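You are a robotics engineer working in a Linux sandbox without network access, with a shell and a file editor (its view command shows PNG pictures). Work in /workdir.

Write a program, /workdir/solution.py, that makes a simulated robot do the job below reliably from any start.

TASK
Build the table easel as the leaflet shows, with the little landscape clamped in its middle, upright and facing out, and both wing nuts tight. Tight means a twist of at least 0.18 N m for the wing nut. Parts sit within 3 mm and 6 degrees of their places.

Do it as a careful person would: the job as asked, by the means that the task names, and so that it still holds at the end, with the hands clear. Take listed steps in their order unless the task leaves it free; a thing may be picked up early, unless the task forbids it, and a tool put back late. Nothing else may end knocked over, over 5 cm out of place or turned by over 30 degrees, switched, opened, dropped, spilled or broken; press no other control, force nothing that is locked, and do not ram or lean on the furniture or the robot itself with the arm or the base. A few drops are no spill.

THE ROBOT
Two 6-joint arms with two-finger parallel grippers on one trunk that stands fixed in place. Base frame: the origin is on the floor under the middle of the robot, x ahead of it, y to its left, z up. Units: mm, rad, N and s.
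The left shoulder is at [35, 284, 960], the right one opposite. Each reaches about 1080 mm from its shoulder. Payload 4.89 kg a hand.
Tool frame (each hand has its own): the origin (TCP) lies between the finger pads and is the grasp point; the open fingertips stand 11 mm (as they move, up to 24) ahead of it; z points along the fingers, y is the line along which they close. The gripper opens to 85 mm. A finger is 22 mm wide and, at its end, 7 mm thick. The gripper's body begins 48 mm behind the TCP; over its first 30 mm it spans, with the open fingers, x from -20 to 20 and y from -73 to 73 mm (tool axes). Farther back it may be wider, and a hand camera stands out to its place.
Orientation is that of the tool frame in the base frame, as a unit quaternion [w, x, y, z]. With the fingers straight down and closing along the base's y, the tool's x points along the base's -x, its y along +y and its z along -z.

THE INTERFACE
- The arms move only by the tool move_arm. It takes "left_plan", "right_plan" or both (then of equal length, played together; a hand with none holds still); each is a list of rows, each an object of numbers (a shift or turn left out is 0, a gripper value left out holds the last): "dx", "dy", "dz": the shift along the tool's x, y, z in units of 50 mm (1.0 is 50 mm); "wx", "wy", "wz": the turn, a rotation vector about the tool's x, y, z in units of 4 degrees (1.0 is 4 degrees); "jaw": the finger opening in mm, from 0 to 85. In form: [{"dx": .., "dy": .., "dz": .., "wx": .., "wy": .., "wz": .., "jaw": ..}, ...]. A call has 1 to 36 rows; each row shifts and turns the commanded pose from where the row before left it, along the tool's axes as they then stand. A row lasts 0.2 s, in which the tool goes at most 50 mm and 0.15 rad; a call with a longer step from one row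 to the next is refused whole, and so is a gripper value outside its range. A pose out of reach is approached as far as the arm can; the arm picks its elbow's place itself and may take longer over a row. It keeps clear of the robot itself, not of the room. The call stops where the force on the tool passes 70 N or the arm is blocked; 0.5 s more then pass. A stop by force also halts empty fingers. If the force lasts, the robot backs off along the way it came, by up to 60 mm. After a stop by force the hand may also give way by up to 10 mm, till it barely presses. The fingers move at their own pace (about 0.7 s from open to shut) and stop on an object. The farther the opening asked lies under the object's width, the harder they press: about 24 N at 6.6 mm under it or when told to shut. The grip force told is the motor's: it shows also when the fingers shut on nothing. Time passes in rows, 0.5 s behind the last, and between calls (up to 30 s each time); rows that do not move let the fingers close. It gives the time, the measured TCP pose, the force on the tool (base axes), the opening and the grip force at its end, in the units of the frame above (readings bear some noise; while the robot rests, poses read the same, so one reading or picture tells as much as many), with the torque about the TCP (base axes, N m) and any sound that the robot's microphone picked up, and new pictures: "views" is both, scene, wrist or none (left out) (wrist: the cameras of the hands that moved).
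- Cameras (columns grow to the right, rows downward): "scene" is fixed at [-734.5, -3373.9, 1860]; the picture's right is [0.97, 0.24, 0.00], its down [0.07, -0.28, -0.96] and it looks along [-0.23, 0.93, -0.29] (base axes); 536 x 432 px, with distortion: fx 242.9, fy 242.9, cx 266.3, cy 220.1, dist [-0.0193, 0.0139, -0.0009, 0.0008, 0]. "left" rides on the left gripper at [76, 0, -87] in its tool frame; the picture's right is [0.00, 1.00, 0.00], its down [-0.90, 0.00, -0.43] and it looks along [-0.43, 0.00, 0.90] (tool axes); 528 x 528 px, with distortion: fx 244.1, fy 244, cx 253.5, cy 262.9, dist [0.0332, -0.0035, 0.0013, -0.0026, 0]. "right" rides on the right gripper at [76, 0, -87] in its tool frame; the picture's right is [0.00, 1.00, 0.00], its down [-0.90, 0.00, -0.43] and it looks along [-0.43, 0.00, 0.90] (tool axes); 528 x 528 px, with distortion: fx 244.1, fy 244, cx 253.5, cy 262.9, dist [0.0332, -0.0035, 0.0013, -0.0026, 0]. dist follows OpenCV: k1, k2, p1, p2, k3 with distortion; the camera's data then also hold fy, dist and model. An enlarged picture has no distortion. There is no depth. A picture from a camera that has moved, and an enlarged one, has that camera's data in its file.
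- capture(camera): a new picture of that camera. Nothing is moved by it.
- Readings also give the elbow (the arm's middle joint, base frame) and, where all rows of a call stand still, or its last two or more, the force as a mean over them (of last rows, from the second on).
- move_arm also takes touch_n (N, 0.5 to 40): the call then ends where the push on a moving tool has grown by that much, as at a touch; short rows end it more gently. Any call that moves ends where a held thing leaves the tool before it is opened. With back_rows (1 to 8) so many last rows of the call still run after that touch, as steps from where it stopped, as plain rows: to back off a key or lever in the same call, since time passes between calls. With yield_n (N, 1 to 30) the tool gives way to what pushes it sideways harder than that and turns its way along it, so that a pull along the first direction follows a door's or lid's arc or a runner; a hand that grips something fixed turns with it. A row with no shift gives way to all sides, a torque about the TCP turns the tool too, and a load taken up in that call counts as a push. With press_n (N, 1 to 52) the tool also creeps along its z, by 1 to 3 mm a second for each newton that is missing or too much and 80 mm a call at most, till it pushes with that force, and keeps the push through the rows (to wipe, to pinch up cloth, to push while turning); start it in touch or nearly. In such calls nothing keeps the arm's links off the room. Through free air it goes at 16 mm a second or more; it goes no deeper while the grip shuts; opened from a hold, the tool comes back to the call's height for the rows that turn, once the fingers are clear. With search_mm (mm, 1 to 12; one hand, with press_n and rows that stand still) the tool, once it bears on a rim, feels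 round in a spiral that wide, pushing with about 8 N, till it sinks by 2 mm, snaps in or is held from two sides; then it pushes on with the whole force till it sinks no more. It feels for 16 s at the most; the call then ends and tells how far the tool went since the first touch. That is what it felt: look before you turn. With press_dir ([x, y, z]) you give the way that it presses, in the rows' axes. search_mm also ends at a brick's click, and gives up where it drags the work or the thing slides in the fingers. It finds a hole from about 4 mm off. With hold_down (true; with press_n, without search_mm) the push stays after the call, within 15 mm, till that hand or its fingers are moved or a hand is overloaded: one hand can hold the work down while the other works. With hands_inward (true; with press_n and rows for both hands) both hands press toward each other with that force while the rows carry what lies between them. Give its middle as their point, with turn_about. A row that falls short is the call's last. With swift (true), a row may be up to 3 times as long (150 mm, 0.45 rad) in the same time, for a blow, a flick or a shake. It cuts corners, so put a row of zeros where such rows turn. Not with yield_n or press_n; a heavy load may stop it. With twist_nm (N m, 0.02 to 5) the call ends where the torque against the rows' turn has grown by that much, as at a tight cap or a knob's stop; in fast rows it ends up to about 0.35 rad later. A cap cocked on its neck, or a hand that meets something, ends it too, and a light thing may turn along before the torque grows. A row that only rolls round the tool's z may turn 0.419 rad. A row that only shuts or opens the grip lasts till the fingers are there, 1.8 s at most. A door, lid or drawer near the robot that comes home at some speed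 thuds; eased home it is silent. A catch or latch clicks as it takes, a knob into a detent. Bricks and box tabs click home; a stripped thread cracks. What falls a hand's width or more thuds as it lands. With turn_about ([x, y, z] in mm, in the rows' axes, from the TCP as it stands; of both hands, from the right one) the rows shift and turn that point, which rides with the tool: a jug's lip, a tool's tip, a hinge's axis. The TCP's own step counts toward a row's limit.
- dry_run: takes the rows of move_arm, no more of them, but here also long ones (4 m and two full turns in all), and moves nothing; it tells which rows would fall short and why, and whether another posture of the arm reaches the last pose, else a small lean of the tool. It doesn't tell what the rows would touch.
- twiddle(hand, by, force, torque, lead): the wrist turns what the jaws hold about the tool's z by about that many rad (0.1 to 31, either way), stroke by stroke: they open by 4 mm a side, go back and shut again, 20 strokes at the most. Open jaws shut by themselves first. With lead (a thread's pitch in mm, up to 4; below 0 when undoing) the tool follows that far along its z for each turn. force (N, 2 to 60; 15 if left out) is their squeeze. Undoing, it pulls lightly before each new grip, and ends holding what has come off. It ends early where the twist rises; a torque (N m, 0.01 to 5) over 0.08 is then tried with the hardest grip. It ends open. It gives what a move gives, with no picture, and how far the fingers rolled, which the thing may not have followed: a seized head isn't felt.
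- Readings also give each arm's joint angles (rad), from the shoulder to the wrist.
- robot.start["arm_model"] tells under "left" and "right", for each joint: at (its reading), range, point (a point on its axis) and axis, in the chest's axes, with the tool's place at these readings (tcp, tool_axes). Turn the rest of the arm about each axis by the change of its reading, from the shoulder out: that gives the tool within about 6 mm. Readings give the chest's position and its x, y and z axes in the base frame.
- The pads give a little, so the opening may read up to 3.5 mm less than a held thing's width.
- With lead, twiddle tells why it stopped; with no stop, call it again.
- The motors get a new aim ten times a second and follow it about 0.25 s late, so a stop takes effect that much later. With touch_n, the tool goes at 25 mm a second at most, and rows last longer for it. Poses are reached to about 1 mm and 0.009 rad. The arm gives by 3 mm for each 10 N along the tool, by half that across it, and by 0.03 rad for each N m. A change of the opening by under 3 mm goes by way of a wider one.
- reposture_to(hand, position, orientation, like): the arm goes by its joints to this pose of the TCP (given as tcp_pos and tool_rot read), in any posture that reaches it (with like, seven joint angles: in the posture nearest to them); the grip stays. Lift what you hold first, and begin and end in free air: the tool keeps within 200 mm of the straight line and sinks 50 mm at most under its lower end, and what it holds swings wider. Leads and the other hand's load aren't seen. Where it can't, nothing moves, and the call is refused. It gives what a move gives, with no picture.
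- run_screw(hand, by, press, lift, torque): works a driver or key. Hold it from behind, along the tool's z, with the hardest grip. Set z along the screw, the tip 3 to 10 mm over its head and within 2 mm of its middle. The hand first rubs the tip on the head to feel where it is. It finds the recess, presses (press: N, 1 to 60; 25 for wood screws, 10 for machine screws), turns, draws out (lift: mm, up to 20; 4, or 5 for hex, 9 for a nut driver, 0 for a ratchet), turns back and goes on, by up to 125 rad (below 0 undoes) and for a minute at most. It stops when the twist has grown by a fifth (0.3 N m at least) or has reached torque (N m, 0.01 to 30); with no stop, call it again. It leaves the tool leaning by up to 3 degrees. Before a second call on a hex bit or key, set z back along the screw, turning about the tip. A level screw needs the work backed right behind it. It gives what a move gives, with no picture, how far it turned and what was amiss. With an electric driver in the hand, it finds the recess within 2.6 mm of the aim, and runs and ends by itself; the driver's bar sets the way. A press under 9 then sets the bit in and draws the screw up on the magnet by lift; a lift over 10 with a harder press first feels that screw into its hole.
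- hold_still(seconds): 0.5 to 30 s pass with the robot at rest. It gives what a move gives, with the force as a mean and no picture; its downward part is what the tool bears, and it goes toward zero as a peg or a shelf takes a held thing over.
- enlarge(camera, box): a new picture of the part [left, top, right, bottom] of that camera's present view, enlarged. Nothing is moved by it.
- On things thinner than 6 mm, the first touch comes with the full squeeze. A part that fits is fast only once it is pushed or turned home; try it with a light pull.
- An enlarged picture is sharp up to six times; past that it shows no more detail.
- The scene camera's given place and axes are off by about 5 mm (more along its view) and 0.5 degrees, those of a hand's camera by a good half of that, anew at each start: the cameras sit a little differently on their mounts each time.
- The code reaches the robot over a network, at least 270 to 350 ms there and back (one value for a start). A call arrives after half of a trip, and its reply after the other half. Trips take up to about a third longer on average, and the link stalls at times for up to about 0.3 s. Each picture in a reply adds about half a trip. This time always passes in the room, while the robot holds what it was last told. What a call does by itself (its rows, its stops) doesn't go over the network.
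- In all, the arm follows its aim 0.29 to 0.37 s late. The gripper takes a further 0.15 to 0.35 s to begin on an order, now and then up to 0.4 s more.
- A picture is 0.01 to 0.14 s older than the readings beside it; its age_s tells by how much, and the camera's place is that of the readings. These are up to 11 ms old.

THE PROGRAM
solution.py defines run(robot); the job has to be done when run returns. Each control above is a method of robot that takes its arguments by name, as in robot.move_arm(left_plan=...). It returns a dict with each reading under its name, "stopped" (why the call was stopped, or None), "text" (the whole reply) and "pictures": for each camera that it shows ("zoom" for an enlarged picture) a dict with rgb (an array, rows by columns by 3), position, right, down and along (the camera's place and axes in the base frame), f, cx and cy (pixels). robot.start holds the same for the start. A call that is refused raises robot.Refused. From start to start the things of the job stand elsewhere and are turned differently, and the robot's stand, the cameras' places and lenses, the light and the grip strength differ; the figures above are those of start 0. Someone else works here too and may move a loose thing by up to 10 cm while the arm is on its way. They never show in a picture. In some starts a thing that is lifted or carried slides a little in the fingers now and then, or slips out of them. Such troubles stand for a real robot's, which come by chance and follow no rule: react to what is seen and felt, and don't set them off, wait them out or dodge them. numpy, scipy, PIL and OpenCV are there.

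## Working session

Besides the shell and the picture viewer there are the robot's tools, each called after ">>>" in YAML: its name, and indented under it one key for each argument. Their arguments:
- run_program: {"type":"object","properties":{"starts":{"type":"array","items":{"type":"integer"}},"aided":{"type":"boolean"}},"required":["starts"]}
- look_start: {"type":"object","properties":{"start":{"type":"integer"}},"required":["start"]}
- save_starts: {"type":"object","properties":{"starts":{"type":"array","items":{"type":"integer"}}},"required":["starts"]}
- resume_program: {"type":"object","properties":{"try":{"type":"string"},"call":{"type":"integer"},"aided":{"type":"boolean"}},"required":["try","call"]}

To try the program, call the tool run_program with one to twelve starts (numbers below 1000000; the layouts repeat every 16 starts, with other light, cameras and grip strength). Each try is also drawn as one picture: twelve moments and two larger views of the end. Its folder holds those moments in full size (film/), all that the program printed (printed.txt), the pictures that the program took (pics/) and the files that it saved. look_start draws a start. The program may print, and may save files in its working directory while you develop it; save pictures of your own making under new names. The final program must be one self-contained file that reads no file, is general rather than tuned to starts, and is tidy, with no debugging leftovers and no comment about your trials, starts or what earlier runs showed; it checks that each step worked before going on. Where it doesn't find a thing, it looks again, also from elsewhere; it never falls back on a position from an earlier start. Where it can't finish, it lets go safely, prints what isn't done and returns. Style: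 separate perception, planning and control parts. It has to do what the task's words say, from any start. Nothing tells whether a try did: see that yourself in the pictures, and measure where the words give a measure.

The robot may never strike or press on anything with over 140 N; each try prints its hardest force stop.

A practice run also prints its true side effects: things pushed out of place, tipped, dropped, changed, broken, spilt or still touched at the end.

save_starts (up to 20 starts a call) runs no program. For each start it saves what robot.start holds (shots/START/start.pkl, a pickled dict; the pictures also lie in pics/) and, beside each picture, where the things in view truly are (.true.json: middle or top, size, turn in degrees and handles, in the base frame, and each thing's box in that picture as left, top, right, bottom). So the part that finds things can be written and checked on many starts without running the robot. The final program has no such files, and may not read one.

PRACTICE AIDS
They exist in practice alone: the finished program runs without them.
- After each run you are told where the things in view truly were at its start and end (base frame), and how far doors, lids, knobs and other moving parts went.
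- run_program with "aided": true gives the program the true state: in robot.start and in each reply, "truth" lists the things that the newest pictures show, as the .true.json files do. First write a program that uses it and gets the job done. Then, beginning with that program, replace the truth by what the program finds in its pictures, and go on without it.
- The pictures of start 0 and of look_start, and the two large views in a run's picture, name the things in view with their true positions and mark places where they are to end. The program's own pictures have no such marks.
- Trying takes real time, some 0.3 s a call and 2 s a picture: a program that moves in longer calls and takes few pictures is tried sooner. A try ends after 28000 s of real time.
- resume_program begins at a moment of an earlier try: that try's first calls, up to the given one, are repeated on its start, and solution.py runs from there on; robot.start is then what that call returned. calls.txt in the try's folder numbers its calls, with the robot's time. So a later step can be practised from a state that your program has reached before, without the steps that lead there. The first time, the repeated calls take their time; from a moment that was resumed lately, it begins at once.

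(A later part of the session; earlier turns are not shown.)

```bash
cd /workdir && cat src/e_planning.py
```

```text
# ======================================================================================
# Planning, part 1: the arms' kinematics, clearances and routes.
# ======================================================================================

POINTING_DOWN = np.diag([1.0, -1.0, -1.0, 1.0])


def chain(a, b, count, radius):
    """Spheres (x, y, z, radius) from a to b, for one pair of points or a batch of them."""
    a, b = np.asarray(a, float), np.asarray(b, float)
    centres = np.stack([a + (b - a) * k for k in np.linspace(0, 1, count)], axis=-2)
    return np.concatenate([centres, np.full(centres.shape[:-1] + (1,), float(radius))], axis=-1)


@functools.lru_cache(maxsize=64)
def hand_spheres(opening):
    """The gripper and its camera as spheres in the tool frame."""
    tip, pad = fingertip_reach(opening), opening / 2
    spheres = [chain((0, 0, -120), (0, 0, -180), 4, 41), chain((0, -20, -67), (0, 20, -67), 3, 21),
               chain((0, -20, -90), (0, 20, -90), 3, 26), chain((-46, 0, -95), (-46, 0, -110), 2, 17),
               chain((82, 0, -100), (82, 0, -100), 1, 22), chain((45, 0, -117), (62, 0, -109), 2, 11)]
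    for side in (-1, 1):
        spheres.append(chain((-7.5, side * (pad + 3.5), tip - 3.7), (7.5, side * (pad + 3.5), tip - 3.7), 4, 3.7))
        for x in (-1, 1):
            spheres += [chain((5 * x, side * (pad + 7), tip - 15), (5 * x, side * (pad + 7), tip - 35), 3, 7),
                        chain((6 * x, side * (pad + 23), tip - 47), (6 * x, side * 58, tip - 98), 5, 10),
                        chain((11 * x, side * (pad + 9), tip - 45), (11 * x, side * 15, -75), 3, 9)]
    return np.vstack(spheres)


@functools.lru_cache(maxsize=None)
def shape_spheres(shape):
    """Points all over a part, as spheres of no size."""
    points = np.vstack([shape.corners, shape.points])
    _, picked = np.unique(np.rint(points / 14), axis=0, return_index=True)
    return np.c_[points[picked], np.zeros(len(picked))]


def carried(poses, spheres):
    """Spheres given in a moving frame, at each of its poses."""
    centres = np.einsum("nij,kj->nki", poses[:, :3, :3], spheres[:, :3]) + poses[:, None, :3, 3]
    return np.concatenate([centres, np.broadcast_to(spheres[:, 3:], centres.shape[:2] + (1,))], axis=2)


def sphere_gaps(a, b):
    """For each step, the least gap between two sets of spheres."""
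    p, q = a[..., :3], b[..., :3].swapaxes(1, 2)
    squares = (p * p).sum(axis=2, keepdims=True) + (q * q).sum(axis=1, keepdims=True) - 2 * p @ q
    return ((np.sqrt(np.abs(squares)) - b[:, None, :, 3]).min(axis=2) - a[..., 3]).min(axis=1)


class Kinematics:
    """One six-joint arm, in the posture with its elbow up and its wrist outward."""

    def __init__(self, model, chest):
        points, axes = np.array(model["point"]) + chest, np.array(model["axis"])
        across = axes[1]
        self.foot, self.side = points[0], np.sign(axes[0][2])
        self.upper = np.linalg.norm(np.cross(points[3] - points[1], across))
        self.fore = np.linalg.norm(np.cross(points[4] - points[3], across))
        self.offset = abs((points[5] - points[0]) @ across)
        self.link = abs((points[6] - points[5]) @ axes[5])
        self.hand = abs((np.array(model["tcp"]) + chest - points[5]) @ axes[6])
        self.limits = np.delete(np.array(model["range"]), 2, axis=0) + (0.04, -0.04)
        self.limits[2] = 0.22, 2.76
        self.limits[4] = 0.45, 2.48

    def forward(self, joints):
        """Tool poses and the spheres of the links, for a batch of joint angles."""
        q = np.atleast_2d(joints).T[:, :, None]
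        out = np.hstack([np.cos(q[0]), np.sin(self.side * q[0]), 0 * q[0]])
        inward = self.side * np.cross(UP, out)
        elbow = self.foot + self.upper * (np.sin(q[1]) * out + np.cos(q[1]) * UP)
        start = elbow + self.fore * (np.sin(q[1] + q[2]) * out + np.cos(q[1] + q[2]) * UP)
        pitch = q[1] + q[2] - q[3]
        link = np.cos(pitch) * out - np.sin(pitch) * UP
        z = -(np.cos(pitch) * UP + np.sin(pitch) * out) * np.sin(q[4]) + inward * np.cos(q[4])
        x = -link * np.cos(q[5]) - np.cross(z, link) * np.sin(self.side * q[5])
        second = start + self.offset * inward
        third = second + self.link * link
        poses = np.tile(np.eye(4), (len(z), 1, 1))
        poses[:, :3] = np.stack([x, np.cross(z, x), z, third + self.hand * z], axis=2)
        foot = self.foot + 0 * out
        trunk = np.hstack([chain(foot - 130 * UP, foot, 3, 68),
                           chain(foot + 138 * inward, elbow + 138 * inward, 7, 60),
                           chain(elbow, elbow + 70 * inward, 2, 62)])
        wrist = np.hstack([chain(start - 15 * inward, second, 4, 46), chain(second - 20 * link, third, 4, 46),
                           chain(third - 20 * z, third + 35 * z, 2, 45)])
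        return poses, trunk, chain(elbow, start, 9, 46), wrist

    def tool(self, joints):
        return self.forward(joints)[0][0]

    def spheres(self, joints):
        """The whole arm, roughly, with its hand and camera."""
        poses, *links = self.forward(joints)
        hand = np.vstack([chain((0, 0, -20), (0, 0, -140), 3, 70), (82, 0, -100, 25)])
        return np.vstack([link[0] for link in links] + [carried(poses, hand)[0]])

    def solve(self, pose):
        """The joint angles for a tool pose, or None where it is out of reach."""
        x, z = pose[:3, 0], pose[:3, 2]
        third = pose[:3, 3] - self.hand * z - self.foot
        radius = math.hypot(third[0], third[1])
        if radius < self.offset + 25:
            return None
        bearing = math.atan2(third[1], third[0]) - self.side * math.asin(self.offset / radius)
        out = np.array([math.cos(bearing), math.sin(bearing), 0.0])
        swing = math.acos(np.clip(self.side * (out[0] * z[1] - out[1] * z[0]), -1, 1))
        pitch = math.atan2(-z @ out, -z[2])
        link = math.cos(pitch) * out - math.sin(pitch) * UP
        ahead, high = (third - self.link * link) @ out, (third - self.link * link)[2]
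        bend = (ahead ** 2 + high ** 2 - self.upper ** 2 - self.fore ** 2) / (2 * self.upper * self.fore)
        if abs(bend) > 1:
            return None
        elbow = math.acos(bend)
        shoulder = math.atan2(ahead, high) - math.atan2(self.fore * math.sin(elbow), self.upper + self.fore * bend)
        roll = self.side * math.atan2(pose[:3, 1] @ link, -x @ link)
        joints = np.array([self.side * bearing, shoulder, elbow, shoulder + elbow - pitch, swing, roll])
        return joints if ((joints >= self.limits[:, 0]) & (joints <= self.limits[:, 1])).all() else None

    def trace(self, poses):
        """Joint angles for a row of close tool poses, as far as the arm can follow them."""
        joints = []
        for pose in poses:
            solved = self.solve(pose)
            if solved is None or joints and np.abs(solved - joints[-1]).max() > 0.5:
                break
            joints.append(solved)
        return np.array(joints)


def between(a, b, step, angle):
    """Poses from a to b, both included, at most a step (mm) and an angle (degrees) apart."""
    twist = pose_twist(inv(a) @ b)
    count = max(1, math.ceil(np.linalg.norm(twist[:3]) / step), math.ceil(np.linalg.norm(twist[3:]) / DEG / angle))
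    return [a @ twist_pose(twist * k / count) for k in range(count + 1)]


def through(poses, step, angle):
    """Poses along straight moves through these poses."""
    return poses[:1] + [pose for a, b in zip(poses, poses[1:]) for pose in between(a, b, step, angle)[1:]]


class Planner:
    """Clearances and routes for one arm, among the things of the scene and the other arm."""

    STAND = Solid(box_corners((-140, 160), (-530, 530), (745, 797)))
    MAST = chain((-40, 0, 820), (-40, 0, 1560), 12, 60)
    MARGIN = 22.0
    FOLDED = (-0.2, 1.6, 1.4, math.pi / 2)
    PARKED = np.array([-0.5, -0.3, 1.1, 0.8, math.pi / 2, 0.0])
    SWEEP = np.array([1, 1, 0.6, 0.5, 0.4, 0.2])    # about how far the hand goes with each joint, in m

    def __init__(self, hand, other, scene):
        self.hand, self.other, self.scene = hand, other, scene
        self.arm = hand.arm
        self.bumps = np.zeros((0, 6))    # joint angles at which the arm has met something unknown

    def own_spheres(self, jaw=None):
        """The hand as it is, with its load, and as it will be once its fingers have gone to this opening."""
        hand = self.hand
        spheres = [hand_spheres(opening) for opening in {round(hand.opening), round(jaw or hand.opening)}]
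        if hand.load:
            spheres.append(carried(hand.held[None], shape_spheres(hand.load.shape))[0])
        return np.vstack(spheres)

    def clearance(self, joints, spheres, ignore=(), other_aside=False):
        """The least gap at each set of joint angles, with these spheres (tool frame) for the hand."""
        poses, trunk, forearm, wrist = self.arm.forward(joints)
        hand = carried(poses, spheres)
        moving = np.hstack([hand, wrist, forearm])
        whole = np.hstack([moving, trunk[:, 3:]])
        other = self.other.arm.spheres(self.PARKED if other_aside else self.other.joints)
        reach = (np.linalg.norm(moving[..., :2] - self.arm.foot[:2], axis=2) + moving[..., 3]).max(axis=1)
        from_bumps = np.abs(np.atleast_2d(joints)[:, None] - self.bumps) @ self.SWEEP * 1000
        return np.min([self.scene.gaps(moving, ignore).min(axis=1),
                       from_bumps.min(axis=1, initial=math.inf) - 150,
                       (self.scene.elbowroom if self.scene.wall is None else math.inf) - reach,
                       (self.STAND.clearance(moving[..., :3]) - moving[..., 3]).min(axis=1) - 8,
                       (self.STAND.clearance(forearm[..., :3]) - forearm[..., 3]).min(axis=1) - 36,
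                       sphere_gaps(whole, self.MAST[None]),
                       sphere_gaps(whole, other[None]) - 35,
                       sphere_gaps(hand, np.hstack([trunk, forearm[:, :-1]])) - 30,
                       sphere_gaps(wrist, trunk) - 20], axis=0)

    def lowest(self, joints, opening):
        """The height of the lowest point of the hand and wrist."""
        poses, _, _, wrist = self.arm.forward(joints)
        spheres = np.hstack([carried(poses, hand_spheres(opening)), wrist])
        return (spheres[..., 2] - spheres[..., 3]).min()

    def exits(self, pose, room):
        """Ways out from a tool pose that close in on nothing, as (length, joint angles), shortest first.

        They lead back along the fingers or not, then up, and inward too where the reach demands it.
        """
        inward = unit((self.arm.foot - pose[:3, 3]) * (1, 1, 0))
        exits = {}
        for back, share in itertools.product((0, 72), (0.0, 0.3, 0.8)):
            corner = pose @ shift(z=-back)
            path = [pose @ shift(z=-step) for step in range(0, back, 12)]
            path += [shift(*(height * (UP + share * inward))) @ corner for height in range(0, 372, 12)]
            joints = self.arm.trace(path)
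            if len(joints):
                gaps = room(joints)
                clear = np.logical_and.accumulate(gaps >= min(gaps[0] - 2.0, self.MARGIN)).sum()
                for steps in (0, 4, 9, 15, 22, 30):
                    if back // 12 + steps < clear:
                        exits.setdefault(back + 12 * steps, joints[:back // 12 + steps + 1])
        return sorted(exits.items(), key=first)

    def route(self, goal, jaw=None):
        """Joint angles along a clear way from where the arm is to a tool pose, or None."""
        room = functools.partial(self.clearance, spheres=self.own_spheres(jaw))
        starts = self.exits(self.hand.aim, room) or [(0, self.hand.joints[None])]
        ends = self.exits(goal, room)
        if not ends or room(ends[0][1][0])[0] < -2.0:
            return None
        for (_, out), (_, back) in sorted(itertools.product(starts, ends), key=lambda pair: pair[0][0] + pair[1][0]):
            way = self.extended(out, back[-1], room)
            if way is not None:
                return np.vstack([way, back[-2::-1]])
        return self.detour([way for _, way in starts], [way for _, way in ends], room)

    def extended(self, way, joints, room):
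        """A way, led on to these joint angles, or None if that is not passable."""
        link = np.linspace(way[-1], joints, 2 + int(np.abs((joints - way[-1]) * self.SWEEP).max() / 0.02))
        return np.vstack([way[:-1], link]) if self.passable(link, room) else None

    def detour(self, starts, ends, room):
        """A route by way of scattered postures, the nearest first: ways grow from both ends till two meet."""
        random = np.random.default_rng(0)
        a, b = starts[0][0], ends[0][0]
        folded = np.r_[(a[0] + b[0]) / 2, self.FOLDED, (a[5] + b[5]) / 2]
        stops = random.dirichlet((0.6, 0.6, 0.6), 700) @ np.array([a, b, folded]) + random.normal(0, 0.25, (700, 6))
        stops = np.clip(stops, *self.arm.limits.T)
        level = self.arm.forward(np.vstack([a, b, stops]))[0][:, 2, 2]
        stops = stops[level[2:] < level[:2].max() + 0.2]
        stops = stops[room(stops) > self.MARGIN + 10]
        for stop in sorted(stops, key=lambda stop: self.apart(a, stop) + self.apart(stop, b))[::2]:
            grown = []
            for ways in starts, ends:
                nearest = sorted(ways, key=lambda way: self.apart(way[-1], stop))[:2]
                way = next((way for way in (self.extended(way, stop, room) for way in nearest) if way is not None), None)
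                if way is not None:
                    ways.append(way)
                    grown.append(way)
            if len(grown) == 2:
                return self.shortened(np.vstack([grown[0], grown[1][-2::-1]]), room)
        return None

    def shortened(self, way, room):
        """A way with its needless bends cut off."""
        for share in (0.1, 0.25, 0.4, 0.55):
            start = int(share * len(way))
            for end in range(int(0.9 * len(way)), start + 4, -max(3, len(way) // 8)):
                cut = self.extended(way[:start + 1], way[end], room)
                if cut is not None:
                    way = np.vstack([cut, way[end + 1:]])
                    break
        return way

    def passable(self, joints, room):
        """Whether a way keeps the margin. Near its ends it may have less, but must not close in."""
        points = self.arm.forward(joints)[0][:, :3, 3]
        needed = np.full(len(joints), self.MARGIN)
        for point, gap in zip(points[[0, -1]], room(joints[[0, -1]])):
            needed = np.minimum(needed, gap - 2.0 + 0.15 * np.maximum(np.linalg.norm(points - point, axis=1) - 40, 0))
        return all((room(joints[k::4]) >= needed[k::4]).all() for k in (0, 2, 1, 3) if k < len(joints))

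    def view_pose(self, target, bearing, slant, distance):
        """A tool pose whose camera sees the target from this bearing, slanted from the vertical."""
        frame = turn("z", bearing) @ POINTING_DOWN @ turn("y", -max(0.0, slant - 20))
        way = apply(turn("z", bearing) @ turn("y", slant), UP)
        return shift(*(target + distance * way - apply(frame, self.hand.mount.camera[:3, 3]))) @ frame

    def view_poses(self, target, distances, slants, bearings=range(0, 360, 30)):
        """The clear ones of these view poses, as (tool pose, joint angles)."""
        poses = [self.view_pose(target, *spot) for spot in itertools.product(bearings, slants, distances)]
        solved = [(pose, q) for pose, q in ((pose, self.arm.solve(pose)) for pose in poses) if q is not None]
        if not solved:
            return []
        gaps = self.clearance([q for _, q in solved], self.own_spheres(), other_aside=True)
        return [pair for pair, gap in zip(solved, gaps) if gap > self.MARGIN]

    def apart(self, a, b):
        """A measure of how far the arm has to move between two sets of joint angles."""
        return float(np.abs(a - b) @ self.SWEEP)

    def travel(self, joints):
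        return self.apart(self.hand.joints, joints)
```

```bash
cd /workdir && grep -n -B14 -A6 "leant" runs/050_start209/log.txt | cut -c1-260; grep -l leant runs/04[0-9]*/log.txt runs/050*/log.txt | while read f; do echo $f; grep leant $f | cut -c1-150; done
```

```text
81-  #53 t155 move_arm {'left_plan': 36}  tcp [640.6 111.8 946.8] F [ 0.  -0.5 -0.7] T [ 1. -1.  3.] gap 20.1  
82-  #54 t158 move_arm {'left_plan': 14}  tcp [628.6  81.4 879.8] F [ 0.  -0.6 -0.4] T [ 0. -1. -4.] gap 20.1  
83-> sight
84-     EXTRA {'4.45 times; it has an f, cx and cy of its own': ''}
85-    fit upright moved [ 0.2  3.9 -1.2  1.8 -0.   0. ] agree 0.82 vs truth [7.3 5.3 2.3] yaw 0.4 tilt 15.5/20
86-    fit upright moved [ 0.2  6.8  0.4  4.5 -0.   0. ] agree 0.88 vs truth [4.4 3.1 2.9] yaw 0.4 tilt 17.8/20
87-    fit upright moved [0.2 7.4 0.5 6.8 0.  0. ] agree 0.88 vs truth [1.  0.  1.5] yaw 0.4 tilt 19.9/20
88-    fit base moved [-0.4  0.7 -0.1  0.   0.   0.1] agree 0.95 vs truth [1.3 0.5 1.4] yaw 0.2 tilt 0.0/0
89-  #57 t161 move_arm {'left_plan': 2}  tcp [633.8  84.2 867.3] F [ 0.1 -0.3 -0.1] T [ 1. -1. -3.] gap 20.1  
90-> enter
91-  #58 t163 move_arm {'left_plan': 13, 'touch_n': 2.0}  tcp [632.6  84.  863.2] F [ 0.  -0.3  0.8] T [-3.  3. -1.] gap 20.1 stopped in row 7 (left hand): TOUCH 
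92-  #59 t168 move_arm {'left_plan': 19, 'touch_n': 10.0}  tcp [648.6  86.3 848.4] F [-1.1  0.3  0. ] T [ 2. 14.  3.] gap 20.1  
93-> lower
94-  #60 t171 move_arm {'left_plan': 8, 'touch_n': 8.0}  tcp [650.7  86.9 826. ] F [-1.2 -0.1  0.2] T [-9. 12. -3.] gap 20.1  
95:     EXTRA {'the left forearm leant on something, up to 6 N': ''}
96-  #61 t173 move_arm {'left_plan': 9, 'touch_n': 5.0}  tcp [651.   86.3 824.4] F [-0.4 -0.1  0.8] T [-1.  1. -6.] gap 20.1 stopped in row 6 (left hand): TOUCH 
97-> leave
98-> release
99-  #62 t174 move_arm {'left_plan': 1} [36.0] tcp [651.   86.3 824.4] F [ 0.3 -0.4  0.9] T [0. 1. 0.] gap 35.9  
100-  #63 t177 move_arm {'left_plan': 6}  tcp [681.  112.7 845.1] F [ 0.5  0.1 -0.6] T [ 0.  4. -1.] gap 35.9  
101-    fit base moved [ 0.   0.2  0.1  0.   0.  -0.1] agree 0.80 vs truth [0.5 0.6 1.5] yaw 0.1 tilt 0.0/0
runs/049_start195/log.txt
     EXTRA {'the right wrist leant on something, up to 14 N': ''}
     EXTRA {'the right wrist leant on something, up to 25 N': ''}
     EXTRA {'the right wrist leant on something, up to 5 N': ''}
     EXTRA {'the right wrist leant on something, up to 86 N': '', 'stops so far': 1, 'stopped in row 4 (right hand)': 'the arm was blocked; the comman
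     EXTRA {'the right wrist leant on something, up to 21 N': '', 'stops so far': 1}
     EXTRA {'the right wrist leant on something, up to 8 N': '', 'stops so far': 1}
runs/050_start209/log.txt
     EXTRA {'the left forearm leant on something, up to 6 N': ''}
```

```bash
cd /workdir && cat src/f_grips.py src/g_control.py
```

```text
# ======================================================================================
# Planning, part 2: grips, and which hand takes a part where.
# ======================================================================================

# A grip's pose is the tool's in the part's frame; its tip is how the part turns as the fingers shut.
Grip = collections.namedtuple("Grip", "pose width opening cost mounts tip", defaults=[np.eye(4)])
Carry = collections.namedtuple("Carry", "cost planner grip goal seat")
Flip = collections.namedtuple("Flip", "rest grips release")

STANDOFF = 45.0    # how far back along its fingers a hand stands before and after a grip
LIFT = 40.0        # how far a part is lifted straight up before it is carried
SNUG = -1.0        # clearances are understated near edges; at need, this much will do beside the easel's own parts

# How high over its seat each part must be to be clear of the easel, and from where it leaves that in view.
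ENTRY = {"upright": BASE_TOP - MORTISE_FLOOR, "ledge": STUD_Z - LEDGE_Z, "canvas": LEDGE_TOP - GROOVE_FLOOR,
         "clamp": STUD_Z - SEATS["clamp"][0][2, 3], "rail": STUD_Z - RAIL_Z, "nut": STUD_Z - RAIL_Z - RAIL_TOP}
VIEWPOINT = {"ledge": (0, -60, 14), "canvas": (0, -36, 26), "clamp": (0, -42, 14), "rail": (0, -24, 14), "nut": (0, 0, 36)}
HOVER = collections.defaultdict(lambda: 5.0, canvas=16.0)    # how far over that height it is lined up with its seat
SLIDERS = ("ledge", "clamp")    # the parts that go down over the uprights' shoulders
STROKE = 300       # degrees through which a hand must be free to roll over a nut


def grips_from_above(frame, width, plays, offsets, tilts, cost=0.0, best_tilt=0, flips=(0, 180), mounts=True):
    """Grips that close along the frame's y, with the fingertips down to the frame's origin."""
    grips = []
    for flip, tilt, offset, play in itertools.product(flips, tilts, offsets, plays):
        height = 6 * math.cos(tilt * DEG) + 10 * abs(math.sin(tilt * DEG))
        pose = (frame @ shift(offset, 0, height) @ turn("z", flip) @ POINTING_DOWN @ turn("y", tilt)
                @ shift(z=6 - fingertip_reach(width)))
        price = cost + abs(tilt - best_tilt) / 12 + abs(offset) / 15 + (plays[0] - play) / 10
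        grips.append(Grip(pose, width, width + play, price, mounts))
    return grips


def upright_grips():
    """Slanted grips on a lying upright, with the camera toward its foot; the steepest near its top."""
    frame = shift(0, -5, 88) @ turn("x", -90) @ turn("z", 90)
    return (grips_from_above(frame, 20, (16, 8), (0, -25, -50), (45, 35, 25, 52), best_tilt=45, flips=(0,))
            + grips_from_above(frame, 20, (16, 8), (-94,), (58, 65), -3.0, best_tilt=45, flips=(0,)))


def canvas_grips(depth, tilts, cost):
    """Grips on the canvas's top edge that leave one of its ends in the camera's view."""
    return [grip for yaw in (0, 180) for offsets, more in (((0, 20, 40), (0, 15)), ((-20, -40), ())) for grip in
            grips_from_above(turn("z", yaw) @ shift(z=CANVAS_TOP - depth), CANVAS_DEPTH, (16,), offsets, more + tilts,
                             cost, flips=(0,))]


def nut_grips():
    """Grips on a nut's hub, roughly along its wings, and on the tips of its wings."""
    hub, tips = shift(z=1.8), shift(z=7) @ turn("z", 90)
    return (grips_from_above(hub, HUB, (16, 10), (0,), (0,))
            + grips_from_above(hub, HUB, (16, 10), (0,), (-12, 12, -25, 25), mounts=False)
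            + grips_from_above(tips, WINGSPAN, (14,), (0,), (0, -12, 12, -25, 25), 2.0, mounts=False))


GRIPS = {
    "upright": upright_grips(),
    "ledge": grips_from_above(shift(0, sum(LIP) / 2, GROOVE_FLOOR + 2), LIP[1] - LIP[0], (5.5,), (0,), (0,))
    + grips_from_above(shift(z=5), 53, (14, 8), (0, -25, 25), (0, -20, 20, -40, 40), mounts=False),
    "canvas": canvas_grips(36, (-15, -30, 30), 0.0) + canvas_grips(26, (-15, -30, 30, -45, 45), 2.0),
    "clamp": grips_from_above(shift(z=5), 53, (14, 8), (0, -12, 12), (0, -12, 12, -30, 30)),
    "rail": grips_from_above(shift(z=2), 24, (16, 8), (0, -12, 12), (0, -15, 15, -30, 30)),
    "nut": nut_grips(),
}


def rim_grips(skews, depths):
    """Grips all round the canvas's rim. Skew ones get at it where it lies low, and tip it up as they shut."""
    spots = []
    for quarter in range(4):
        length, height = np.roll((CANVAS_LENGTH, CANVAS_TOP), quarter)
        edge = shift(z=CANVAS_TOP / 2) @ turn("y", 90 * quarter) @ shift(z=height / 2)
        spots += [(edge @ shift(share * (length / 2 - 14)), abs(share)) for share in (-1, -0.5, 0, 0.5, 1)]
        spots.append((edge @ shift(length / 2) @ turn("y", 45) @ shift(z=-6), 1.0))
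    grips = []
    for (spot, cost), side, skew, depth, flip in itertools.product(spots, (0, 180), skews, depths, (0, 180)):
        sine, cosine, pointing = math.sin(skew * DEG), math.cos(skew * DEG), turn("z", flip) @ POINTING_DOWN
        width, spot = (CANVAS_DEPTH + depth * sine) / cosine, spot @ turn("z", side)
        closing = (spot @ shift(y=-CANVAS_DEPTH / 2) @ turn("x", -skew)
                   @ shift(0, width / 2, fingertip_reach(width) - depth) @ pointing)
        shut = spot @ shift(z=fingertip_reach(CANVAS_DEPTH) - (depth + depth * cosine + width * sine) / 2) @ pointing
        if skew or not side:
            grips.append(Grip(shut, CANVAS_DEPTH, round(width + 8), cost + skew / 10 + 30 / depth, False, closing @ inv(shut)))
    return grips


def dip(thing, grip):
    """How far a hand must rise before a thing that its grip tips up hangs free."""
    return (thing.corners - apply(thing.pose @ grip.tip, thing.shape.corners))[:, 2].max()


def grabs(kind, rest):
    """Any grips on a part that lies low on the table. They serve only to bring it out of a tight place."""
    grips = rim_grips((0, 24), (20,)) if kind == "canvas" else []
    for yaw in range(0, 180, 30):
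        lying = turn("z", yaw) @ rest
        length, width, height = np.ptp(apply(lying, SHAPES[kind].corners), axis=0)
        if max(width, height) < 60:
            offsets = (0,) if kind == "nut" else length * np.array([-0.38, -0.13, 0.13, 0.38])
            grips += grips_from_above(inv(lying) @ shift(z=1.8), width, (8,), offsets, (0, -25, 25, -50, 50), 5.0, mounts=False)
    return grips


def leaning_grips(frame, width, offsets, slants):
    """Grips with the hand leaning toward the frame's -x, and its camera on either side."""
    return [grip for flip, sign in ((0, 1), (180, -1)) for grip in
            grips_from_above(frame, width, (9,), offsets, sign * np.array(slants), flips=(flip,), mounts=False)]


def nut_flips():
    """A toppled nut is pinched at its wing tips, and let go on its side or so that it falls onto its foot."""
    flips = []
    for rest, tilt in itertools.product(TOPPLED["nut"], (15, 28, 90)):
        release = resting("nut", turn("x", tilt - lean(rest)) @ rest)
        frame = inv(rest) @ shift(0, apply(rest, (0, 0, 14.5))[1], 0.3) @ turn("z", 90)
        grips = leaning_grips(frame, WINGSPAN - 1, (3,), (0, 12, 24, 35, 48, 60))
        if tilt < lean(rest) - 10:
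            flips.append(Flip(rest, [grip for grip in grips if pose_slant(release @ grip.pose) < 66], raised(release, 2)))
    return flips


def bar_flips(kind):
    """A toppled bar is stood on its end, and from there laid down the right way up."""
    flips = []
    for rest, yaw in itertools.product(RESTS[kind] + TOPPLED[kind][:-2], (0, 180)):
        lying = turn("z", yaw) @ rest
        on_end = resting(kind, turn("y", 90) @ lying)
        width = np.ptp(apply(lying, SHAPES[kind].corners)[:, 1])
        grips = leaning_grips(inv(lying) @ shift(z=3), width, (-20, -45), (30, 40, 50, 60))
        flips.append(Flip(on_end, grips, lying) if rest is RESTS[kind][0] else Flip(lying, grips, on_end))
    return flips


def canvas_flips():
    """A fallen canvas is stood on whichever edge it can be, and from there turned by quarters till it is upright."""
    upright, (inverted, *flat, left, right) = RESTS["canvas"][0], TOPPLED["canvas"]
    lying, standing = rim_grips((0, 12, 24, 34, 44, 54, 60), (20, 12, 7)), rim_grips((0,), (32, 20))
    steps = [(rest, lying, release) for rest in flat for release in (upright, left, right, inverted)]
    steps += [step for end in (left, right) for step in ((inverted, standing, end), (end, standing, upright))]
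    return [Flip(rest, [grip for grip in grips if pose_slant(release @ grip.pose) < 66], release)
            for rest, grips, release in steps]


FLIPS = {"nut": nut_flips(), "canvas": canvas_flips(), **{kind: bar_flips(kind) for kind in ("ledge", "clamp", "rail")}}


def flips_from(kind, pose):
    """The ways to turn a part on from this pose; none if it is the right way up."""
    return [flip for flip in FLIPS.get(kind, ()) if nearest_rest(kind, flip.rest) is nearest_rest(kind, pose)]


def corner_first(kind, side, tilt, inset, depth):
    """A part over its mortise or groove, tilted (1 is the most) toward its front and toward a side (-1, 0 or 1).

    The lowest corner of its foot lies by the inset within its place, and by the depth under the rim.
    """
    x, y = (10, 7) if kind == "upright" else (CANVAS_LENGTH / 2, CANVAS_DEPTH / 2)
    return (shift(side * (x - inset), inset - y, ENTRY[kind] - depth)
            @ turn("x", 11 * tilt) @ turn("y", 8 * tilt * side) @ shift(-x * side, y, 0))


def entry_stages(kind, seat):
    """A part's poses relative to its seat: where it is looked at, where it hovers, and on until it has entered.

    Some parts fit too closely to be aimed. One corner dips in as far as it goes and slides against the walls,
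    and there the part straightens.
    """
    dipping = ((1, 3.5, 2.0), (1, -1.7, 3.2), (0.45, -1.7, 4.0), (0.17, -1.3, 6.5))
    if kind == "upright":
        stages = ((1, 3.5, -14), (1, 3.5, -2), *dipping, (0, -0.7, 12))
        return [corner_first(kind, np.sign(seat[0, 3] * seat[0, 0]), *stage) for stage in stages]
    viewpoint = raised(shift(*VIEWPOINT[kind]), ENTRY[kind])
    if kind == "canvas":
        stages = ((1, 3.5, -HOVER[kind]), *dipping, (0, -0.3, 9))
        return [viewpoint] + [shift(y=-0.7) @ corner_first(kind, 0, *stage) for stage in stages]
    depth = STUD_TIP - SHOULDER + 11 if kind in SLIDERS else 6
    return [viewpoint, shift(z=ENTRY[kind] + HOVER[kind]), shift(z=ENTRY[kind] - depth)]


def turned_seats(kind, seat):
    """The poses of a part that come to the same thing in its seat."""
    yaws = {"upright": (0, 180), "rail": (0, 180), "nut": range(0, 360, 30)}.get(kind, (0,))
    return [seat @ turn("z", yaw) for yaw in yaws]


class Chooser:
    """Weighs the ways in which the hands could bring a part to its seat."""

    def __init__(self, scene, planners):
        self.scene, self.planners = scene, planners

    def path_cost(self, planner, poses, opening, ignore, least=2.0):
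        """The cost of straight moves through these tool poses: less for more room and an easier posture."""
        path = through(poses, 9.0, 4.0)
        joints = planner.arm.trace(path)
        if len(joints) < len(path):
            return math.inf
        room = planner.clearance(joints, hand_spheres(opening), ignore + ["table"], other_aside=True).min()
        if room < least or planner.lowest(joints, opening) < self.scene.table - 0.5:
            return math.inf
        slack = np.minimum(joints - planner.arm.limits[:, 0], planner.arm.limits[:, 1] - joints).min()
        return 4 * ramp(room, 14.0, 2.0) ** 2 + 5 * max(2.0 - room, 0.0) + 3 * ramp(slack, 0.25, 0.0)

    def pick_cost(self, planner, thing, pose, grip):
        """The cost of taking the thing up from a pose, or of setting it down there."""
        taking = pose is thing.pose
        tool = (pose @ grip.tip if taking else pose) @ grip.pose
        if pose_slant(tool) > 67 or abs(tool[2, 1]) > 0.1 and thing.kind != "canvas" or planner.arm.solve(tool) is None:
            return math.inf
        cost = self.path_cost(planner, [tool @ shift(z=-STANDOFF), tool], grip.opening, [thing])
        if cost < math.inf:
            lifted = raised(tool, LIFT + (dip(thing, grip) if taking else 0))
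            cost += self.path_cost(planner, [tool, lifted], grip.width, [thing]) / 3
        return cost + grip.cost

    def mount_cost(self, planner, thing, seat, grip):
        """The cost of bringing the thing down into its seat and of letting go there."""
        goal = self.scene.base.pose @ seat
        tool = goal @ grip.pose
        if not grip.mounts or planner.arm.solve(tool) is None:
            return math.inf
        stages = entry_stages(thing.kind, seat)
        poses = [goal @ stage @ grip.pose for stage in stages[:2] + stages[-1:]] + [tool]
        if thing.kind == "nut":
            stroke = poses[:1] + [tool @ turn("z", angle) for angle in np.linspace(0, STROKE, 4)]
            return self.path_cost(planner, stroke, 60.0, [thing] + self.scene.easel())
        cost = self.path_cost(planner, poses, grip.width, [thing], SNUG)
        if cost < math.inf:
            cost += self.retreat(planner, thing, tool, grip.opening)[0] / 2
        return cost

    def retreat(self, planner, thing, tool, opening):
        """The cost and the end of an open hand's way off a thing: back along its fingers, or else straight up."""
        ends = (0.0, tool @ shift(z=-STANDOFF)), (4.0, raised(tool, STANDOFF))
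        return min(((cost + self.path_cost(planner, [tool, end], opening, [thing], SNUG), end) for cost, end in ends),
                   key=first)

    def hand_cost(self, planner):
        return 0.0 if planner.hand.calibrated else 3.0

    def mountings(self, thing, seat, holds=None):
        """For each (planner, grip) pair that can mount the thing, its cheapest way."""
        ways = []
        for planner, grip in holds or itertools.product(self.planners, GRIPS[thing.kind]):
            cost, turned = min(((self.mount_cost(planner, thing, turned, grip), turned)
                                for turned in turned_seats(thing.kind, seat)), key=first)
            if cost < math.inf:
                ways.append(Carry(cost + self.hand_cost(planner), planner, grip, None, turned))
        return ways

    def best_pick(self, thing, pose, ways, bound=math.inf):
        """The cheapest of these ways for a thing at a pose, if one costs less than the bound. Or None."""
        best = None
        for way in sorted(ways, key=lambda way: way.cost + way.grip.cost):
            if way.cost + way.grip.cost >= bound:
                break
            cost = way.cost + self.pick_cost(way.planner, thing, pose, way.grip)
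            if cost < bound:
                best, bound = way._replace(cost=cost), cost
        return best

    def free_places(self, thing, rest, count):
        """Other poses on the table that leave room around the thing, as unlike each other as can be."""
        scene, points = self.scene, shape_spheres(thing.shape)[::2]
        turns = np.array([turn("z", yaw) @ rest for yaw in range(0, 360, 10)])
        places = np.vstack([shift(*spot) @ turns for spot in scene.spots(thing)])
        places = places[scene.supports(thing, places)]
        if thing.pose is not None:
            places = places[np.abs((places - thing.pose) * (120, 120, 120, 1)).max(axis=(1, 2)) > 30]
        rooms = np.concatenate([scene.gaps(carried(some, points), [thing, "table"]).min(axis=1)
                                for some in np.array_split(places, 1 + len(places) // 500)])
        places, rooms = places[rooms > 14], np.minimum(rooms[rooms > 14], 45)
        marks = carried(places, np.c_[np.eye(3) * 120, np.zeros(3)]).reshape(-1, 12)
        return list(places[spread_out(marks, count, rooms)])

    def relay(self, thing, ways, picks, release):
        """A move of the thing, by one of the picks, to a free place from where one of the ways leads on. Or None."""
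        drops = [pick._replace(cost=pick.cost - pick.grip.cost) for pick in picks]
        best = None
        for place in self.free_places(thing, release, 70) if picks else ():
            risk = max(self.scene.overhang(apply(place, thing.shape.corners)).max(), 0) / 8
            bound = best.cost - risk if best else math.inf
            onward = self.best_pick(thing, settled(thing.kind, place, self.scene.table), ways, bound - picks[0].cost)
            way = onward and self.best_pick(thing, place, drops, bound - onward.cost)
            if way:
                best = way._replace(cost=way.cost + onward.cost + risk, goal=place)
        return best

    def picks(self, thing, grips):
        """The cheapest few ways to take a thing up."""
        picks = [Carry(self.pick_cost(planner, thing, thing.pose, grip) + self.hand_cost(planner), planner, grip, None, None)
                 for planner, grip in itertools.product(self.planners, grips)]
        return sorted((pick for pick in picks if pick.cost < math.inf), key=first)[:8]

    def righting(self, thing, ways):
        """The cheapest carry that turns a toppled thing the right way up, or halfway there. Or None."""
        carries = [self.relay(thing, self.sequels(thing.kind, flip.release, ways), self.picks(thing, flip.grips), flip.release)
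                   for flip in flips_from(thing.kind, thing.pose)]
        return min(filter(None, carries), key=first, default=None)

    def sequels(self, kind, release, ways):
        """What can follow when a part is let go so: a flip, or else these ways into a seat or a move on the table."""
        flips = flips_from(kind, release)
        grips = [grip for flip in flips for grip in flip.grips] or GRIPS[kind]
        cost = 8.0 + lean(release) / 15 * (kind == "canvas")
        return [Carry(cost, planner, grip, None, None) for planner in self.planners for grip in grips] + ([] if flips else ways)

    def choose(self, thing, ways):
        """The next carry of a thing, or None."""
        if not ways:
            return None
        carry = self.righting(thing, ways) if flips_from(thing.kind, thing.pose) else self.forwarding(thing, ways)
        return carry or self.relay(thing, self.sequels(thing.kind, thing.rest, ways),
                                   self.picks(thing, grabs(thing.kind, thing.rest)), thing.rest)

    def forwarding(self, thing, ways):
        """The cheapest carry of a thing: into a seat by one of these ways, or else to a better place. Or None."""
        direct = self.best_pick(thing, thing.pose, ways)
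        if direct is None or direct.cost > min(way.cost + way.grip.cost for way in ways) + 8:
            relay = self.relay(thing, ways, self.picks(thing, GRIPS[thing.kind]), thing.rest)
            if relay and (direct is None or relay.cost + 4 < direct.cost):
                return relay
        return direct

    def next_carry(self, kind):
        """Which loose part of a kind to take next and how, so that all of them get mounted most easily."""
        loose = [thing for thing in self.scene.of_kind(kind) if thing.seat is None]
        ways = [self.mountings(loose[0], seat) for seat in self.scene.open_seats(kind)]
        plans = [[(thing, self.choose(thing, way)) for thing, way in zip(order, ways)]
                 for order in itertools.permutations(loose)]

        def cost(step):
            return 100.0 if step[1] is None else step[1].cost + 4 * (step[1].seat is None)

        return min(min(plans, key=lambda plan: sum(map(cost, plan))), key=cost)

    def onward(self, planner, may_mount):
        """Where to take the thing that a hand holds: into a seat, or else onto the table. Or None."""
        thing, grip = planner.hand.load, planner.hand.hold
        seats = self.scene.open_seats(thing.kind)
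        ways = [way for seat in seats if may_mount for way in self.mountings(thing, seat, [(planner, grip)])]
        if ways:
            return min(ways, key=first)
        ways = [way for seat in seats for way in self.mountings(thing, seat)]
        relay = self.relay(thing, ways, [Carry(0.0, planner, grip, None, None)], thing.rest)
        drops = (Carry(self.pick_cost(planner, thing, place, grip), planner, grip, place, None)
                 for place in self.free_places(thing, thing.rest, 150))
        return relay or next((drop for drop in drops if drop.cost < math.inf), None)


# ======================================================================================
# Control, part 1: one hand's moves, grip and camera.
# ======================================================================================

class Trouble(Exception):
    """A step did not work out."""


class NoWay(Trouble):
    """An arm has no clear way to where it is wanted."""


class Slipped(Trouble):
    """A part has slipped out of the fingers."""


class Askew(Trouble):
    """A part is no longer held as it was gripped."""


class Hand:
    """One arm with its gripper and camera, and its latest readings."""

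    def __init__(self, robot, side):
        self.robot, self.side = robot, side
        start = robot.start
        model = start["arm_model"][side]
        self.arm = Kinematics(model, np.array(start["chest position"]))
        self.take_readings(start)
        self.aim, self.doubt = self.tool, 0.0
        self.mount = Mount(pose_from_axes(model["tool_axes"], self.tool[:3, 3]), start["pictures"][side])
        self.calibrated = False
        self.load = self.hold = None    # the part in the hand, and the grip on it as it now is

    @property
    def held(self):
        """The load's pose in the tool frame."""
        return inv(self.hold.pose)

    def take_readings(self, reply):
        def reading(name):
            return np.array(reply[f"{self.side}_{name}"], float)

        w, x, y, z = reading("tool_rot")
        self.tool = shift(*reading("tcp_pos"))
        self.tool[:3, :3] = Rotation.from_quat([x, y, z, w]).as_matrix()
        self.joints = np.delete(reading("joint angles"), 2)
        self.opening = float(reading("finger_gap"))
        self.force = reading("mean force" if f"{self.side}_mean force" in reply else "ft_force")
        self.torque = reading("ft_torque")
        self.stopped = reply["stopped"]

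    def follow(self, poses, jaw=None, **options):
        """Take the tool through the poses, one row each. Returns whether it got to the end."""
        for start in range(0, len(poses), 36):
            path = [self.aim] + poses[start:start + 36]
            steps = np.array([pose_twist(inv(a) @ b) for a, b in zip(path, path[1:])])
            rows = [dict(zip(("dx", "dy", "dz", "wx", "wy", "wz"), row))
                    for row in (steps / np.repeat([50, 4 * DEG], 3)).round(6).tolist()]
            if jaw is not None and start == 0:
                rows[0]["jaw"] = float(jaw)
            self.take_readings(self.robot.move_arm(**{f"{self.side}_plan": rows}, **options))
            self.update_aim(path, np.abs(steps[:, :3]).sum() + 200 * np.abs(steps[:, 3:]).sum())
            if self.load:
                self.check_hold()
            if self.stopped:
                return False
        return True

    def check_hold(self):
        if self.opening < 1.5 or self.stopped_by("left the tool"):
            raise Slipped(f"the {self.load.kind} slipped out of the fingers")
        if abs(self.opening - self.hold.width) > 4.0:
            self.hold = self.hold._replace(width=self.opening, mounts=False)
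            raise Askew(f"the {self.load.kind} turned in the fingers")

    def update_aim(self, path, length):
        """Keep track of the commanded pose. Each move lands a little off it, so weigh the readings in."""
        if not self.stopped and gap_between(path[-1], self.tool)[0] > 7 + 0.4 * np.linalg.norm(self.force):
            self.stopped = "short of its aim"
        if self.stopped and self.stopped_by("as was asked"):
            fine = [pose for a, b in zip(path, path[1:]) for pose in between(a, b, 0.25, 0.1)]
            self.aim = min(fine, key=lambda pose: np.dot(gap_between(pose, self.tool), (1, 2)))
            self.doubt += 0.5
        elif self.stopped:
            self.aim, self.doubt = self.tool, 4.0
        elif length > 1e-3:
            self.aim = path[-1]
            self.doubt += 0.03 + (length / 200) ** 2
            if np.linalg.norm(self.force) < 3.0:
                gain = self.doubt / (self.doubt + 1)
                self.aim = self.aim @ twist_pose(gain * pose_twist(inv(self.aim) @ self.tool))
                self.doubt = gain

    def stopped_by(self, words):
        return words in (self.stopped or "")

    def line(self, goal, step=30.0, angle=6.0, **options):
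        """A straight move, by at most a step (mm) and an angle (degrees) in each row."""
        return self.follow(between(self.aim, goal, step, angle)[1:], **options)

    def travel(self, joints, step):
        """Follow a route of joint angles, starting and ending softly."""
        poses = self.arm.forward(joints)[0]
        steps = np.array([gap_between(a, b) for a, b in zip(poses, poses[1:])]) / (step, step / 6)
        rows = np.r_[0, np.cumsum(steps.max(axis=1) + 1e-6)]
        count = math.ceil(rows[-1]) + 2
        pace = np.minimum(1.0, np.minimum(np.arange(count) + 1, count - np.arange(count)) / 2.0)
        marks = np.cumsum(pace) / pace.sum() * rows[-1]
        even = np.stack([np.interp(marks, rows, angles) for angles in joints.T], axis=1)
        return self.follow(list(self.arm.forward(even)[0]))

    def feel(self, goal, force, step):
        """Move straight toward the goal until the push grows by the force. Returns how far it is still off."""
        way = unit(goal[:3, 3] - self.tool[:3, 3])
        self.line(goal, step, touch_n=force)
        return float((goal[:3, 3] - self.tool[:3, 3]) @ way)

    def grip(self, opening):
        self.follow([self.aim], jaw=opening)
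        return self.opening

    def rest(self, seconds=0.6):
        """Stand still and take the mean force."""
        self.take_readings(self.robot.hold_still(seconds=seconds))
        return self.force

    def picture(self):
        return self.view(self.robot.capture(camera=self.side)["pictures"][self.side])

    def close_up(self, points, border=8.0):
        """An enlarged picture that holds these points (base frame), with a border (mm) around them."""
        local = apply(inv(self.tool @ self.mount.camera), points)
        pixels = project(self.mount.lens, local)
        size = np.array(self.mount.lens["rgb"].shape[1::-1]) - 1.0
        border *= self.mount.lens["f"] / max(np.median(local[:, 2]), 50.0)
        low, high = np.clip(pixels.min(axis=0) - border, 0, size), np.clip(pixels.max(axis=0) + border, 0, size)
        half = np.clip((high - low).max(), size.min() / 5, size.min()) / 2
        middle = np.clip((low + high) / 2, half, size - half)
        box = np.rint(np.r_[middle - half, middle + half]).astype(int).tolist()
        return self.view(self.robot.enlarge(camera=self.side, box=box)["pictures"]["zoom"])

    def view(self, picture):
        """A picture as a view. It also tells where the tool has come to rest."""
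        view = View(picture, self.mount, self.opening)
        self.tool = view.tool
        return view


class Rig:
    """Both arms in the scene. One works at a time, while the other is parked."""

    def __init__(self, robot):
        hands = [Hand(robot, side) for side in ("left", "right")]
        self.centre = np.mean([hand.tool[:3, 3] for hand in hands], axis=0)
        nearest = min(np.linalg.norm((self.centre - hand.arm.foot)[:2]) for hand in hands)
        self.scene = Scene(self.centre[2] - 25, nearest + 330)
        self.planners = [Planner(hand, other, self.scene) for hand, other in (hands, hands[::-1])]
        self.parked = []

    def surveyor(self):
        """The planner of the arm that is nearer to the work."""
        return min(self.planners, key=lambda planner: np.linalg.norm(planner.arm.foot - self.centre))

    def park(self, planner):
        if planner not in self.parked:
            self.follow_route(planner, planner.arm.tool(planner.PARKED))
            self.parked.append(planner)

    def go(self, planner, goal, jaw=None):
        """Take a hand to a tool pose through free air, and set its fingers to an opening there."""
        self.park(next(other for other in self.planners if other is not planner))
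        self.parked = [other for other in self.parked if other is not planner]
        self.follow_route(planner, goal, jaw)

    def follow_route(self, planner, goal, jaw=None):
        hand = planner.hand
        route = planner.route(goal, jaw)
        if route is None:
            raise NoWay(f"the {hand.side} arm finds no clear way")
        if not hand.travel(route, 28.0 if hand.load else 36.0):
            trouble = NoWay(f"the {hand.side} arm was {hand.stopped}")
            planner.bumps = np.vstack([planner.bumps, hand.joints])
            reached = np.argmin([planner.travel(joints) for joints in route])
            hand.travel(np.vstack([hand.joints, route[reached::-1][:20]]), 20.0)
            raise trouble
        if jaw and abs(jaw - hand.opening) > 1.0:
            hand.grip(jaw)
```

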